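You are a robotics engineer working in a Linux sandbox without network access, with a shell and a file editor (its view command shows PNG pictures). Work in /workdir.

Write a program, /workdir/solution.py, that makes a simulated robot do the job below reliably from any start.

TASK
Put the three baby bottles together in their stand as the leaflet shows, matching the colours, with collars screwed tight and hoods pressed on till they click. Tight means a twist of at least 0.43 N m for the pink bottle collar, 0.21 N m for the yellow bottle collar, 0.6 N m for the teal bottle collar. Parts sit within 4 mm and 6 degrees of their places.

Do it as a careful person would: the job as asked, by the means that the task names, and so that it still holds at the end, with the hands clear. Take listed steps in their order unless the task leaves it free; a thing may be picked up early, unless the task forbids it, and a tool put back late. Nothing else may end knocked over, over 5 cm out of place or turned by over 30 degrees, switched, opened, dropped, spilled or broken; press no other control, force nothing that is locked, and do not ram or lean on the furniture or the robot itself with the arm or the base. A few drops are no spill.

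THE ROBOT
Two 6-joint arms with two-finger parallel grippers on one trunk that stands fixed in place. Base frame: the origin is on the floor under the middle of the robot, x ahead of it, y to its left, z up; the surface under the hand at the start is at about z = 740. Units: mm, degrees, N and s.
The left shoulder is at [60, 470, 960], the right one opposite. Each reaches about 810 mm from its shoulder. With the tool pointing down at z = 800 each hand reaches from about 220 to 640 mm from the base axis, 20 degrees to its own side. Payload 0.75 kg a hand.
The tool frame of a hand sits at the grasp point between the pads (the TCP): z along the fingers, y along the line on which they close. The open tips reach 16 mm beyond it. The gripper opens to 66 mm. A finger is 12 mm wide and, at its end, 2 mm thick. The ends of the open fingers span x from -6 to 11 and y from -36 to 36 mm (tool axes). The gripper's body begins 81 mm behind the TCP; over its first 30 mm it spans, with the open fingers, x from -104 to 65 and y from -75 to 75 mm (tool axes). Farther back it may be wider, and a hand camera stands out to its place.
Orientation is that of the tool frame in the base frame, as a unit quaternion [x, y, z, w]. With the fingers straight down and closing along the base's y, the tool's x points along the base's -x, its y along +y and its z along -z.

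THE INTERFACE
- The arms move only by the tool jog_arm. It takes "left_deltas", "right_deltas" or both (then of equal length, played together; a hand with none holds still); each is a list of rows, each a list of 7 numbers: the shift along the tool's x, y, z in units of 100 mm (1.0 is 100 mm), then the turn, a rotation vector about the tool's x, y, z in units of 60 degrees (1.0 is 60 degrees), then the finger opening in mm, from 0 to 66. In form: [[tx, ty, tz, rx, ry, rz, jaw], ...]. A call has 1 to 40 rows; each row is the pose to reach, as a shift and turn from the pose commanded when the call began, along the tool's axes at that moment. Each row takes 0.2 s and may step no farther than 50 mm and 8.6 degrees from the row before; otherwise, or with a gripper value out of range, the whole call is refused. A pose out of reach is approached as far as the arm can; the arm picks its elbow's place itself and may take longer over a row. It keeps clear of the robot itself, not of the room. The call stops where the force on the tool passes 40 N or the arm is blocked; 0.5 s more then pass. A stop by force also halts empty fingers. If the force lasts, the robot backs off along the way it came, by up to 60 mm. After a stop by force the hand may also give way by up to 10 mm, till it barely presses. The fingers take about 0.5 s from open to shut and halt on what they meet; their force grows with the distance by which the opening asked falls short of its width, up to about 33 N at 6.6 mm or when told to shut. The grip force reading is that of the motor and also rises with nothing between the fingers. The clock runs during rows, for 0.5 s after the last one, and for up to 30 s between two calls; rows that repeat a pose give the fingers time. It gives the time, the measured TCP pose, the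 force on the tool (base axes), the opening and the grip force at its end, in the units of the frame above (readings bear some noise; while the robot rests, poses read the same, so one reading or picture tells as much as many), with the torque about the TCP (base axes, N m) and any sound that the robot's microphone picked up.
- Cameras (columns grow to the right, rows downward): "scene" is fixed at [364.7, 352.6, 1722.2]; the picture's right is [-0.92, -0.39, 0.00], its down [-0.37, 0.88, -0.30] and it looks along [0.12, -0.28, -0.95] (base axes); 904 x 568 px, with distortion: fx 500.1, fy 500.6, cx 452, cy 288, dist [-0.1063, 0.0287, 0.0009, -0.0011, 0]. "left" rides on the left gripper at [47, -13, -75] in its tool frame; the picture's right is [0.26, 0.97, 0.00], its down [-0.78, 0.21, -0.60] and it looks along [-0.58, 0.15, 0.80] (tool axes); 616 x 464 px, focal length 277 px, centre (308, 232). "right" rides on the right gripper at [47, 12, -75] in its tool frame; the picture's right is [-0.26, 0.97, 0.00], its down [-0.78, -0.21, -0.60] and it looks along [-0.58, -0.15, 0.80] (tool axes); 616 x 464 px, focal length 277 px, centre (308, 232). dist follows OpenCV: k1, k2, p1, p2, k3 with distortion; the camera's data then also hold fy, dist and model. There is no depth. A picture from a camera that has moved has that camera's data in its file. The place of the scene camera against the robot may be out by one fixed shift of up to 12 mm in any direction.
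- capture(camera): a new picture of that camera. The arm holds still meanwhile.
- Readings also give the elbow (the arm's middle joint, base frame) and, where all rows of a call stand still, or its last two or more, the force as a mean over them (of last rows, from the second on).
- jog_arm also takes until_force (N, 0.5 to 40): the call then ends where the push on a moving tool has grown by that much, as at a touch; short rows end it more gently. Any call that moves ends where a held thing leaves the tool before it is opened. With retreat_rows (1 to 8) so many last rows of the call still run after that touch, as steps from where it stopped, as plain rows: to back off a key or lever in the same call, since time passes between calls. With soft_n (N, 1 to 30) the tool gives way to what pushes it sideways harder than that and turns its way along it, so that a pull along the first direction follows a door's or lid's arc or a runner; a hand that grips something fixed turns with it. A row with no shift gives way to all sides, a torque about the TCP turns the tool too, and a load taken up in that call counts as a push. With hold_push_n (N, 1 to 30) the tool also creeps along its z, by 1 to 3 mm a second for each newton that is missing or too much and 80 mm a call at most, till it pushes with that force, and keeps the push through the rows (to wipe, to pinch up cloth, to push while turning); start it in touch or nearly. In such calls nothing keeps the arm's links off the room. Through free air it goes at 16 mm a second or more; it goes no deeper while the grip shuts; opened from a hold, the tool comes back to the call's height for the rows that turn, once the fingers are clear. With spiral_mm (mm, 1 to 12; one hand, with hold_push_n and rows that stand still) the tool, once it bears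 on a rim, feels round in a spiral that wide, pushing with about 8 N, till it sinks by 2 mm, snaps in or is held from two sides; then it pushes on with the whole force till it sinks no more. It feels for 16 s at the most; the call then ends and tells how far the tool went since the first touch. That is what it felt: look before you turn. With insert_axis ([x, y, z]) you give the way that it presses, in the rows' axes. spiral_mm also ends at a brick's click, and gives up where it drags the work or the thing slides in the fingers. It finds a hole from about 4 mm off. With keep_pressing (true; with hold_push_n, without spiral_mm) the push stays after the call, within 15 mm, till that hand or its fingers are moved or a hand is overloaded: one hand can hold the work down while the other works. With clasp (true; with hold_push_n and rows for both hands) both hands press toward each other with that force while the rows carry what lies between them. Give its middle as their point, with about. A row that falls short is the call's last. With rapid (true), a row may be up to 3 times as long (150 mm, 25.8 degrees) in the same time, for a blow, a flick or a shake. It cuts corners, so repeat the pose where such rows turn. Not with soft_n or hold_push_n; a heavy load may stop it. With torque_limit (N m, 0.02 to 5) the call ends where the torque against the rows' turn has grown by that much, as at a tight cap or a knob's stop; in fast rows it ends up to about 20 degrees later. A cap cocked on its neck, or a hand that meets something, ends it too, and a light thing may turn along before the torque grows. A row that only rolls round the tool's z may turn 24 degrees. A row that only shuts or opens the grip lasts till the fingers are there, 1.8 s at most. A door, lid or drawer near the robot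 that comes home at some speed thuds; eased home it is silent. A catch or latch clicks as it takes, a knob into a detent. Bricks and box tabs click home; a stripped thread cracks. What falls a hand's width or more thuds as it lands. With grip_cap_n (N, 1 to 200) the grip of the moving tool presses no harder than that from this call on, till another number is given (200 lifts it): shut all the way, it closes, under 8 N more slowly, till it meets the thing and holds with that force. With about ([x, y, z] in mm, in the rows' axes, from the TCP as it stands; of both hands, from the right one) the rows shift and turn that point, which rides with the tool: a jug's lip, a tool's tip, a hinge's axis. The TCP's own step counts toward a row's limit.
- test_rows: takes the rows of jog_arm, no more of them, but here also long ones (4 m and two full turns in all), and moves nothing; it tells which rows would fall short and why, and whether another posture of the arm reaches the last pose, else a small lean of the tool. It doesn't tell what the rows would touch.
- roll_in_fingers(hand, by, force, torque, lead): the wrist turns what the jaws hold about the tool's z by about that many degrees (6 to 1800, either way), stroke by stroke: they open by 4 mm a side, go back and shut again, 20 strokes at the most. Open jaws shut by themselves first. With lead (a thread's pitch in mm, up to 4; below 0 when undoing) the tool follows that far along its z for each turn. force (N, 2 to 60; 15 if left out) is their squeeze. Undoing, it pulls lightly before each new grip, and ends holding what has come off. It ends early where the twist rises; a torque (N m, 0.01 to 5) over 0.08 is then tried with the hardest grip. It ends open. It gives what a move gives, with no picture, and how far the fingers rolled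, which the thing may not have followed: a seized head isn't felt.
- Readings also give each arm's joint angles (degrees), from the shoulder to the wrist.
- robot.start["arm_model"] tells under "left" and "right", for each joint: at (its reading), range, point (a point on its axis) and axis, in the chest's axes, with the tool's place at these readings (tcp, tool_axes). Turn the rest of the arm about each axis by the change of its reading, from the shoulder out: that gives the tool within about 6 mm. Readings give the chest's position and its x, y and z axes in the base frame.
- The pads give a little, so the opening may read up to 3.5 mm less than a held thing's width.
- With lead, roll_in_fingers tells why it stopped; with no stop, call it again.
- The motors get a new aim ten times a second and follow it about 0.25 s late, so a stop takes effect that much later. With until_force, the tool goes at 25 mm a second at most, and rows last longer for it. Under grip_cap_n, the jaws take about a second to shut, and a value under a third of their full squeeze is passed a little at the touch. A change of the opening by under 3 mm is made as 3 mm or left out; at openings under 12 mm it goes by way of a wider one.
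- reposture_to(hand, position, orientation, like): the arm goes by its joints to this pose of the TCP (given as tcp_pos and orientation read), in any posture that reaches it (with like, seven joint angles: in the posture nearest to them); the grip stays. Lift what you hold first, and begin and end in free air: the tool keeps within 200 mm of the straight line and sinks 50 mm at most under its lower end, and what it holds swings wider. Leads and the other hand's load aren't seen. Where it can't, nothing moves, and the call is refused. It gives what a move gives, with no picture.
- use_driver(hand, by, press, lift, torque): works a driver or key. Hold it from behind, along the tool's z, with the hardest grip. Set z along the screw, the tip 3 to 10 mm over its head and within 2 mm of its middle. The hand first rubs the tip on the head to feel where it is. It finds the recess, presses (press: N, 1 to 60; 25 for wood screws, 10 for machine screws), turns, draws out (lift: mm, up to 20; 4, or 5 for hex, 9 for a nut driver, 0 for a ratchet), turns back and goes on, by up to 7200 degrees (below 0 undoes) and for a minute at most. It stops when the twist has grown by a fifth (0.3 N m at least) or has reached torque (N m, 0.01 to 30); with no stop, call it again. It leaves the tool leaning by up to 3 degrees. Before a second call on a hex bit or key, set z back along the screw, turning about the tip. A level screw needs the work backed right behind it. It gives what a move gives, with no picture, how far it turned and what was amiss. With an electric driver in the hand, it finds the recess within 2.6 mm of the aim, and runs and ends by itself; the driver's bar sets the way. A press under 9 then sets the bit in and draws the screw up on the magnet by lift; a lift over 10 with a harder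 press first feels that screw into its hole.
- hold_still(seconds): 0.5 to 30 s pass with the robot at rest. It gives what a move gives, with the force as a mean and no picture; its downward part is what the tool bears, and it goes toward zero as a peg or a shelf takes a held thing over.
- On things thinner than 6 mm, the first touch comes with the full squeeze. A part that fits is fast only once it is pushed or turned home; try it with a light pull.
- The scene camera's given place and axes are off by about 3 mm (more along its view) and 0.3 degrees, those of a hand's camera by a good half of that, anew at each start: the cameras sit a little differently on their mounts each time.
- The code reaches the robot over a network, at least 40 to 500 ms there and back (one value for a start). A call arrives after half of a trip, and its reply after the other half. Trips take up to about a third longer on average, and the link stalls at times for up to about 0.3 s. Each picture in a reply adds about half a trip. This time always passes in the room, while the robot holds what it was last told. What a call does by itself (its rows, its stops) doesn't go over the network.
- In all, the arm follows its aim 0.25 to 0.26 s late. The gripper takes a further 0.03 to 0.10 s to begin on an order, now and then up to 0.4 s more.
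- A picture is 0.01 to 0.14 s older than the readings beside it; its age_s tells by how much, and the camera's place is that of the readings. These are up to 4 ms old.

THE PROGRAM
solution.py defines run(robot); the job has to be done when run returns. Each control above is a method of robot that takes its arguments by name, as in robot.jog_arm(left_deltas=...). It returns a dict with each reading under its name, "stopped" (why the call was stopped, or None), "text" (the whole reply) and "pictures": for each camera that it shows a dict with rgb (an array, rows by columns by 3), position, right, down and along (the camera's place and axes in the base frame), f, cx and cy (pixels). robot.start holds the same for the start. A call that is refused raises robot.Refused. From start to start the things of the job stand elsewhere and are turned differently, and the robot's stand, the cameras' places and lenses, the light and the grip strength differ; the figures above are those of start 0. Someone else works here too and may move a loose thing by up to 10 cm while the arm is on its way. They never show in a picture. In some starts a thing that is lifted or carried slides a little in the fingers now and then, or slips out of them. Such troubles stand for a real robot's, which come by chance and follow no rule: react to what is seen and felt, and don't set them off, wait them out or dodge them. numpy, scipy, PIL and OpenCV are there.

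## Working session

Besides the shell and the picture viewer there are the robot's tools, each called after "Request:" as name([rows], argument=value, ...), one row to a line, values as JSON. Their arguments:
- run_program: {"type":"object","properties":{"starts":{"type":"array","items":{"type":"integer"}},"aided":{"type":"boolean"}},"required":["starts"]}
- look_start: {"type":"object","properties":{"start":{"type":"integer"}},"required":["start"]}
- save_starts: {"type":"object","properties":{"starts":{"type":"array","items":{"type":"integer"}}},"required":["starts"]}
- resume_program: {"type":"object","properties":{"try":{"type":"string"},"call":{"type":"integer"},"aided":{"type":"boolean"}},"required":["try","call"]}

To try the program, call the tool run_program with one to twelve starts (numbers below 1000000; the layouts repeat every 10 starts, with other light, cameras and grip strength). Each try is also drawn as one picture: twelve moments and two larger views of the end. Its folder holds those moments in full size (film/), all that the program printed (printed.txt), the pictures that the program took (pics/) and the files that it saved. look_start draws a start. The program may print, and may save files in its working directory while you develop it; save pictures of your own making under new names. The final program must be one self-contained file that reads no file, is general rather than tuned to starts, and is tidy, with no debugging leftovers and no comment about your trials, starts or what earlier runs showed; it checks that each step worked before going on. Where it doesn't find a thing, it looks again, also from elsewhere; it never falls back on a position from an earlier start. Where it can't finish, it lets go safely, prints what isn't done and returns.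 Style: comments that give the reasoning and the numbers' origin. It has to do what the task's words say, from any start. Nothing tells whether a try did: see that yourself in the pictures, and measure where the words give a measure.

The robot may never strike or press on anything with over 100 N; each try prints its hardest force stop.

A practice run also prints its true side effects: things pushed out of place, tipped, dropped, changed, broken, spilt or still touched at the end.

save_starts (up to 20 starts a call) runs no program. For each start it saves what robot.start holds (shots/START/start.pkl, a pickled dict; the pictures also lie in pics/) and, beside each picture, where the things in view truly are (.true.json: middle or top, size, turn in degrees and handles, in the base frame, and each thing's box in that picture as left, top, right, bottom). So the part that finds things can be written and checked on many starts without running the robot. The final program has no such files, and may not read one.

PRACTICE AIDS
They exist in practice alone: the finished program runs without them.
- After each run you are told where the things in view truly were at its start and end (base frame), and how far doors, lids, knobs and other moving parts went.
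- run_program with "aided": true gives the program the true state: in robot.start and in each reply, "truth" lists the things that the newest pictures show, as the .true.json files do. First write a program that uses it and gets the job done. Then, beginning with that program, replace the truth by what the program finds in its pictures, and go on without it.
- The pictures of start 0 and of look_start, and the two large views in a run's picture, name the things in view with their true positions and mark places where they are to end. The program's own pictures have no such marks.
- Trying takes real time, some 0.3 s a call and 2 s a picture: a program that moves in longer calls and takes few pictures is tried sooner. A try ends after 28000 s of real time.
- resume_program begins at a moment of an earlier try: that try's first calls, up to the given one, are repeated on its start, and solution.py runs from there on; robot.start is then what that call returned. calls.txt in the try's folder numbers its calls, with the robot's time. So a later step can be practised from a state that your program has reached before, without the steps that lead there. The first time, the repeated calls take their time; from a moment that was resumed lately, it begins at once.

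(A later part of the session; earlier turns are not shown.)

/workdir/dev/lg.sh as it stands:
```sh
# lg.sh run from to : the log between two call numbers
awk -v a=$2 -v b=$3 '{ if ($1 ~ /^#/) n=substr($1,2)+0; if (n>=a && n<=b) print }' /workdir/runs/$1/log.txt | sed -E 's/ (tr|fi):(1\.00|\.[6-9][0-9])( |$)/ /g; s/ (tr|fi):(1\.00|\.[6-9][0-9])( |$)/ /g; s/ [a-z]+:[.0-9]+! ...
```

Request:
resume_program(try="027_start2", call=750, aided=true)

```text
start 2: the program ran to its end; ended at 1510 s after 185 calls; force stops 0; side effects: feeder collar teal is still touched; feeder hood teal is still touched; picture: runs/031_start2/film.png
truly, at the start (base frame, mm): wooden bottle stand middle [465.0, 84.0, 758.0], turned -80.0 degrees; pink baby bottle middle [632.0, 397.0, 804.0], turned -106.0 degrees; bottle teat middle [526.0, 341.0, 766.0], turned -106.0 degrees; yellow baby bottle middle [713.0, 373.0, 804.0], turned -81.0 degrees; bottle teat middle [608.0, 316.0, 766.0], turned -106.0 degrees; teal baby bottle middle [550.0, 421.0, 804.0], turned -56.0 degrees; bottle teat middle [689.0, 292.0, 766.0], turned -106.0 degrees; pink bottle collar middle [653.0, -163.0, 755.0], turned -93.0 degrees; pink bottle hood middle [479.0, -234.0, 766.0], turned -93.0 degrees; yellow bottle collar middle [483.0, -154.0, 755.0], turned -93.0 degrees; yellow bottle hood middle [564.0, -239.0, 766.0], turned -93.0 degrees; teal bottle collar middle [568.0, -159.0, 755.0], turned -93.0 degrees; teal bottle hood middle [649.0, -243.0, 766.0], turned -93.0 degrees; drying tray middle [566.0, -199.0, 747.0], turned -93.0 degrees
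truly, at the end (base frame, mm): wooden bottle stand middle [347.0, 83.0, 758.0], turned -12.0 degrees; pink baby bottle middle [261.0, 101.0, 805.0], turned 179.0 degrees; bottle teat middle [431.0, 64.0, 879.0], turned -146.0 degrees; yellow baby bottle middle [346.0, 83.0, 805.0], turned -164.0 degrees; bottle teat middle [346.0, 82.0, 878.0], turned -149.0 degrees; teal baby bottle middle [432.0, 64.0, 805.0], turned -101.0 degrees; bottle teat middle [261.0, 102.0, 878.0], turned -171.0 degrees; pink bottle collar middle [261.0, 101.0, 863.0], turned -80.0 degrees; pink bottle hood middle [479.0, -234.0, 766.0], turned -93.0 degrees; yellow bottle collar middle [346.0, 83.0, 863.0], turned -52.0 degrees; yellow bottle hood middle [564.0, -239.0, 766.0], turned -93.0 degrees; teal bottle collar middle [432.0, 64.0, 863.0], turned -133.0 degrees; teal bottle hood middle [439.0, 77.0, 890.0], turned -56.0 degrees; drying tray middle [566.0, -199.0, 747.0], turned -93.0 degrees; drying tray middle [620.0, 359.0, 747.0], turned -106.0 degrees; leaflet middle [887.0, 86.0, 873.0], turned -92.0 degrees
0 0 (-1,0,37) t2/0 est(-0.6,-0.3,11.0) | (1,1,26) t1/0 est(-0.2,-0.1,-0.2) | (-1,0,26) t0/0 est(-1.1,-1.1,0.4)
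0 0 (-1,0,34) t2/0 est(-0.5,0.1,8.3) | (0,1,26) t0/0 est(-0.3,-0.0,-0.2) | (-1,0,26) t0/1 est(-1.1,-0.8,0.2)
0 0 (0,0,35) t0/0 est(-0.0,-0.3,8.9) | (1,2,31) t3/0 est(1.1,1.4,4.2) | (1,0,26) t1/0 est(-0.6,-1.1,-1.4)
1.5 0 (3,1,38) t2/0 est(1.5,0.3,11.7) | (4,3,31) t2/1 est(2.5,2.1,5.0) | (6,5,30) t12/1 est(3.1,2.8,2.5)
1.5 90 (2,4,34) t12/0 est(-0.4,1.3,7.1) | (2,4,29) t12/1 est(-0.2,1.6,2.9) | (0,1,26) t1/1 est(-1.6,-1.1,-1.3)
1.5 180 (0,0,35) t1/0 est(-1.7,-0.6,7.4) | (0,0,26) t0/0 est(-0.6,-0.3,-1.6) | (-1,-1,26) t1/0 est(-1.1,-1.1,-1.0)
1.5 270 (3,1,37) t3/0 est(0.7,-1.4,9.6) | (3,1,32) t2/1 est(1.3,-0.6,4.8) | (5,2,30) t12/1 est(1.9,-3.0,3.9)
0 0 (0,1,34) t1/0 est(0.2,0.5,8.1) | (1,2,31) t3/0 est(0.1,0.4,4.8) | (2,4,29) t9/1 est(-0.4,0.4,2.6)
0 0 (0,3,50) t1/0 est(0.2,2.1,23.1) | (10,11,34) t12/4 est(9.3,5.1,9.7) | (7,13,27) t23/1 est(7.4,3.7,-0.2)
```

```bash
cd /workdir && sh dev/lg.sh 031_start2 124 186 170 | awk 'NR<12 || NR%5==0'; echo; sh dev/lg.sh 027_start0 350 392 150 | grep -v look; sh dev/lg.sh 027_start0 542 553 150 | grep -v look
```

```text
#124 R t=1444 n=5 (431.8,66.6,886.0) q6=6 F(-0,-2,2) T(0.16,-0.11,0.04) gap 44.6 
#125 R t=1446 n=6 (432.1,66.5,888.2) q6=7 F(0,-1,2) T(0.16,-0.03,0.04) gap 44.6 
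#126 R t=1448 n=5 (432.1,66.8,886.3) q6=7 F(-1,-2,2) T(-0.08,0.10,0.00) gap 44.6 
#127 R t=1449 n=5 (432.6,68.8,888.3) q6=7 F(0,-0,3) T(-0.17,0.04,0.00) gap 44.6 
#128 look right 0.2s th:.79(0.2,2.9,-0.1) tc:.90(-0.4,3.2,0.4) yc:.74 
#129 look left 0.3s st:1.00 pc:.96 yb:.78 yc:.97 tb:.88 th:.91(0.0,2.8,-0.0) te:.98 tc:.99(-0.4,3.2,0.4) te:.91 pb:.79
#130 R t=1454 n=17 (433.4,70.3,884.7) q6=8 F(1,2,5) T(-0.17,0.14,-0.06) gap 44.6 {'hold_push_n': 2} 
#131 look right 0.2s th:.92(-0.5,1.9,-0.2)<1.5/3> tc:.88(0.1,3.0,0.5) 
#132 look left 0.3s st:1.00 pc:.96 yb:.77 yc:.97 tb:.89 th:.94(-0.5,1.9,-0.2)<1.6/3> te:.98 te:.92 tc:.99(0.1,3.0,0.5) pb:.77
#133 R t=1462 n=36 (431.5,68.9,881.8) q6=8 F(-4,-8,4) T(-0.03,-0.01,0.02) gap 44.6 {'hold_push_n': 2} 
#134 look right 0.2s th:.92(-0.8,1.6,-0.7)<7.6/9> tc:.84(0.2,2.9,0.6)<1.8/1> 
#138 R t=1467 n=5 (433.3,68.8,890.7) q6=19 F(-0,0,2) T(-0.14,0.11,-0.06) gap 44.6 
#143 R leap t=1472 (433.2,68.3,897.2) dq (0.0,-0.4,-0.3,1.4,0.6,-1.5) 
#148 R leap t=1475 (436.4,71.6,902.0) dq (0.1,-0.7,-0.2,-1.2,-0.4,1.0) 
#153 R leap t=1479 (435.8,71.6,901.5) dq (0.1,-0.6,-0.2,-1.4,-0.2,1.5) 
#158 R leap t=1483 (435.8,71.6,901.5) dq (0.1,-0.6,-0.2,-1.4,-0.2,1.5) 
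#163 R leap t=1486 (435.8,71.6,901.7) dq (0.2,-0.7,-0.3,-0.7,0.2,0.7) 
#168 R leap t=1490 (436.2,71.6,901.9) dq (0.1,-0.7,-0.3,-1.1,0.2,1.0) 
#173 R leap t=1493 (436.2,71.6,901.9) dq (0.1,-0.7,-0.3,-1.1,0.2,1.0) 
#178 look right 0.2s th:.80(1.8,2.4,-1.3) tc:.83(1.8,3.4,0.1) te:.84(2.4,3.9,-0.5)
#183 R t=1510 n=36 (442.0,82.3,867.2) q6=161 F(-3,-5,6) T(-0.14,0.04,-0.01) gap 40.6 {'hold_push_n': 2} 

== tighten pink pink hood #350
#351 R t=576 n=26 (299.4,-501.5,1019.9) q6=3 F(5,-1,0) T(0.00,-0.21,0.02) gap 63.8 
#352 L t=582 n=30 (260.7,90.4,924.8) q6=-130 F(-3,7,-1) T(-0.12,-0.05,-0.02) gap 61.9 
#353 R t=586 n=17 (538.1,-313.7,950.0) q6=16 F(-4,-4,1) T(-0.10,0.14,-0.12) gap 63.8 
#354 R leap t=588 (527.3,-189.9,932.3) dq (-0.2,-1.4,0.3,-0.0,0.5,0.4) 
#355 R t=591 n=14 (277.6,21.2,850.2) q6=29 F(-4,-5,4) T(-0.14,-0.08,-0.14) gap 63.8 
#358 R t=595 n=12 (261.0,86.9,803.7) q6=30 F(-4,-5,4) T(0.16,0.07,0.14) gap 63.8 
#359 R t=596 n=3 (261.4,87.7,803.7) q6=30 F(-4,-7,3) T(0.18,0.01,0.03) gap 51.4 cap200 
#361 L t=599 n=8 (260.8,90.9,876.9) q6=-130 F(0,-1,3) T(0.15,0.07,0.04) gap 61.9 RTz 0.04
#362 L t=601 n=3 (260.7,91.2,876.2) q6=-130 F(-2,1,3) T(-0.11,-0.08,0.03) gap 46.2 cap200 RTz 0.04
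#363 L t=614 n=38 (260.5,91.2,874.4) q6=60 F(1,-2,2) T(0.13,0.06,0.06) gap 46.2 {'torque_limit': 0.12} RTz -0.10
#364 L t=618 n=19 (260.6,91.6,873.7) q6=152 F(-0,-1,-0) T(0.04,0.17,0.03) gap 46.2 {'torque_limit': 0.12} RTz -0.11
#365 L t=620 n=3 (260.6,91.6,873.7) q6=152 F(1,-0,2) T(0.13,0.03,0.02) gap 62.4 cap200 RTz -0.04
#366 L t=623 n=15 (261.4,91.8,873.6) q6=-130 F(0,1,1) T(0.02,0.04,0.03) gap 62.4 RTz 0.00
#368 L t=625 n=2 (260.2,91.1,874.2) q6=-130 F(2,-4,2) T(0.16,0.02,-0.03) gap 62.4 RTz -0.02
#369 L t=626 n=3 (260.2,91.1,874.1) q6=-130 F(-1,2,-0) T(-0.23,-0.15,-0.02) gap 44.9 cap200 RTz 0.03
#370 L t=638 n=38 (259.6,92.0,873.4) q6=60 F(1,-0,-1) T(0.06,0.21,0.08) gap 44.9 {'torque_limit': 0.12} RTz -0.13
#371 L t=642 n=19 (260.0,92.2,873.3) q6=152 F(2,-1,0) T(0.13,0.09,0.13) gap 44.9 {'torque_limit': 0.12} RTz -0.08
#372 L t=644 n=3 (260.0,92.2,873.4) q6=152 F(0,-0,-0) T(0.04,0.01,0.01) gap 61.9 cap200 RTz 0.04
#373 L t=647 n=15 (259.0,91.8,873.3) q6=-129 F(-1,0,-2) T(-0.04,-0.07,-0.03) gap 61.9 RTz 0.06
#375 L t=649 n=2 (259.2,92.9,870.7) q6=-128 F(4,-7,-0) T(0.19,0.01,-0.01) gap 61.9 RTz 0.10
#376 L t=650 n=2 (259.8,94.3,870.8) q6=-128 F(1,1,-5) T(-0.15,-0.05,0.04) gap 61.9 RTz 0.06
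#377 L t=651 n=2 (258.7,93.7,870.8) q6=-129 F(1,-1,-3) T(0.07,0.09,-0.02) gap 61.9 RTz 0.05
#378 L t=653 n=3 (259.2,93.8,870.8) q6=-129 F(2,-4,-0) T(0.29,0.10,-0.02) gap 46.2 cap200 RTz 0.04
#379 L t=663 n=38 (259.8,92.9,871.0) q6=61 F(2,-4,-4) T(-0.13,-0.36,0.08) gap 46.2 {'torque_limit': 0.12} RTz -0.12
#380 L t=665 n=19 (259.5,92.1,871.2) q6=89 F(-0,1,0) T(-0.27,-0.11,-0.44) gap 46.2 {'torque_limit': 0.12} stopped in row 8 (left hand): the torque gre
#381 L t=666 n=1 (259.4,92.1,871.3) q6=89 F(-2,2,-0) T(-0.18,-0.11,-0.12) gap 46.2 RTz 0.10
#382 L t=667 n=1 (259.4,92.1,871.3) q6=89 F(-0,-0,0) T(-0.16,-0.11,0.22) gap 46.2 RTz -0.12
#383 L t=668 n=1 (259.7,92.2,871.3) q6=89 F(1,-1,-1) T(-0.05,-0.05,0.54) gap 46.2 RTz -0.38
#384 L t=668 n=1 (260.0,92.2,871.3) q6=89 F(1,-1,1) T(-0.10,0.11,0.84) gap 46.2 RTz -0.58
#385 L t=670 n=3 (260.8,92.9,871.1) q6=92 F(0,1,-0) T(-0.17,-0.03,0.02) gap 62.4 cap200 RTz -0.02
#386 L t=672 n=6 (261.6,94.7,931.3) q6=91 F(-0,0,-5) T(-0.15,-0.07,-0.02) gap 62.4 RTz 0.01
#387 R t=673 n=3 (259.3,90.3,805.6) q6=31 F(0,2,-1) T(-0.02,0.02,-0.07) gap 65.9 cap200 
#388 R t=676 n=9 (276.3,21.8,857.0) q6=30 F(4,7,-6) T(-0.18,-0.08,-0.14) gap 65.9 
== tighten yellow yellow hood #390
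#391 L t=682 n=22 (306.2,86.6,945.9) q6=-23 F(-4,6,-0) T(0.07,-0.02,-0.02) gap 62.4 
#392 L t=687 n=21 (346.6,85.2,927.5) q6=-131 F(-5,8,-2) T(-0.03,0.04,0.02) gap 62.4 
== press pink pink hood #542
#543 R t=981 n=10 (301.6,-117.5,1037.2) q6=-45 F(4,6,2) T(-0.13,0.12,0.10) gap 64.5 
#544 L t=984 n=12 (258.4,93.6,953.7) q6=-0 F(-3,7,-2) T(-0.18,-0.04,0.00) gap 12.4 
#547 L t=987 n=5 (259.2,91.6,935.4) q6=-0 F(1,-1,3) T(0.16,0.09,-0.03) gap 12.4 
#548 L t=988 n=2 (257.6,92.1,934.0) q6=-0 F(-2,4,0) T(-0.10,-0.13,-0.01) gap 12.4 
#549 L t=990 n=5 (259.8,91.0,927.8) q6=0 F(1,-2,6) T(0.18,0.02,0.03) gap 12.4 
#550 L t=991 n=2 (259.5,91.2,927.1) q6=0 F(3,-3,13) T(0.09,-0.08,0.01) gap 12.4 
#551 L t=992 n=2 (258.0,92.1,926.5) q6=0 F(4,-4,18) T(0.20,-0.13,-0.06) gap 12.6 heard: snap 
#552 L t=993 n=5 (258.7,92.1,926.7) q6=0 F(-2,3,6) T(-0.06,-0.02,0.02) gap 12.6 
#553 L t=995 n=4 (258.8,91.7,956.7) q6=-0 F(-0,0,-6) T(-0.17,-0.03,0.01) gap 12.4 
== press yellow yellow hood #553
```

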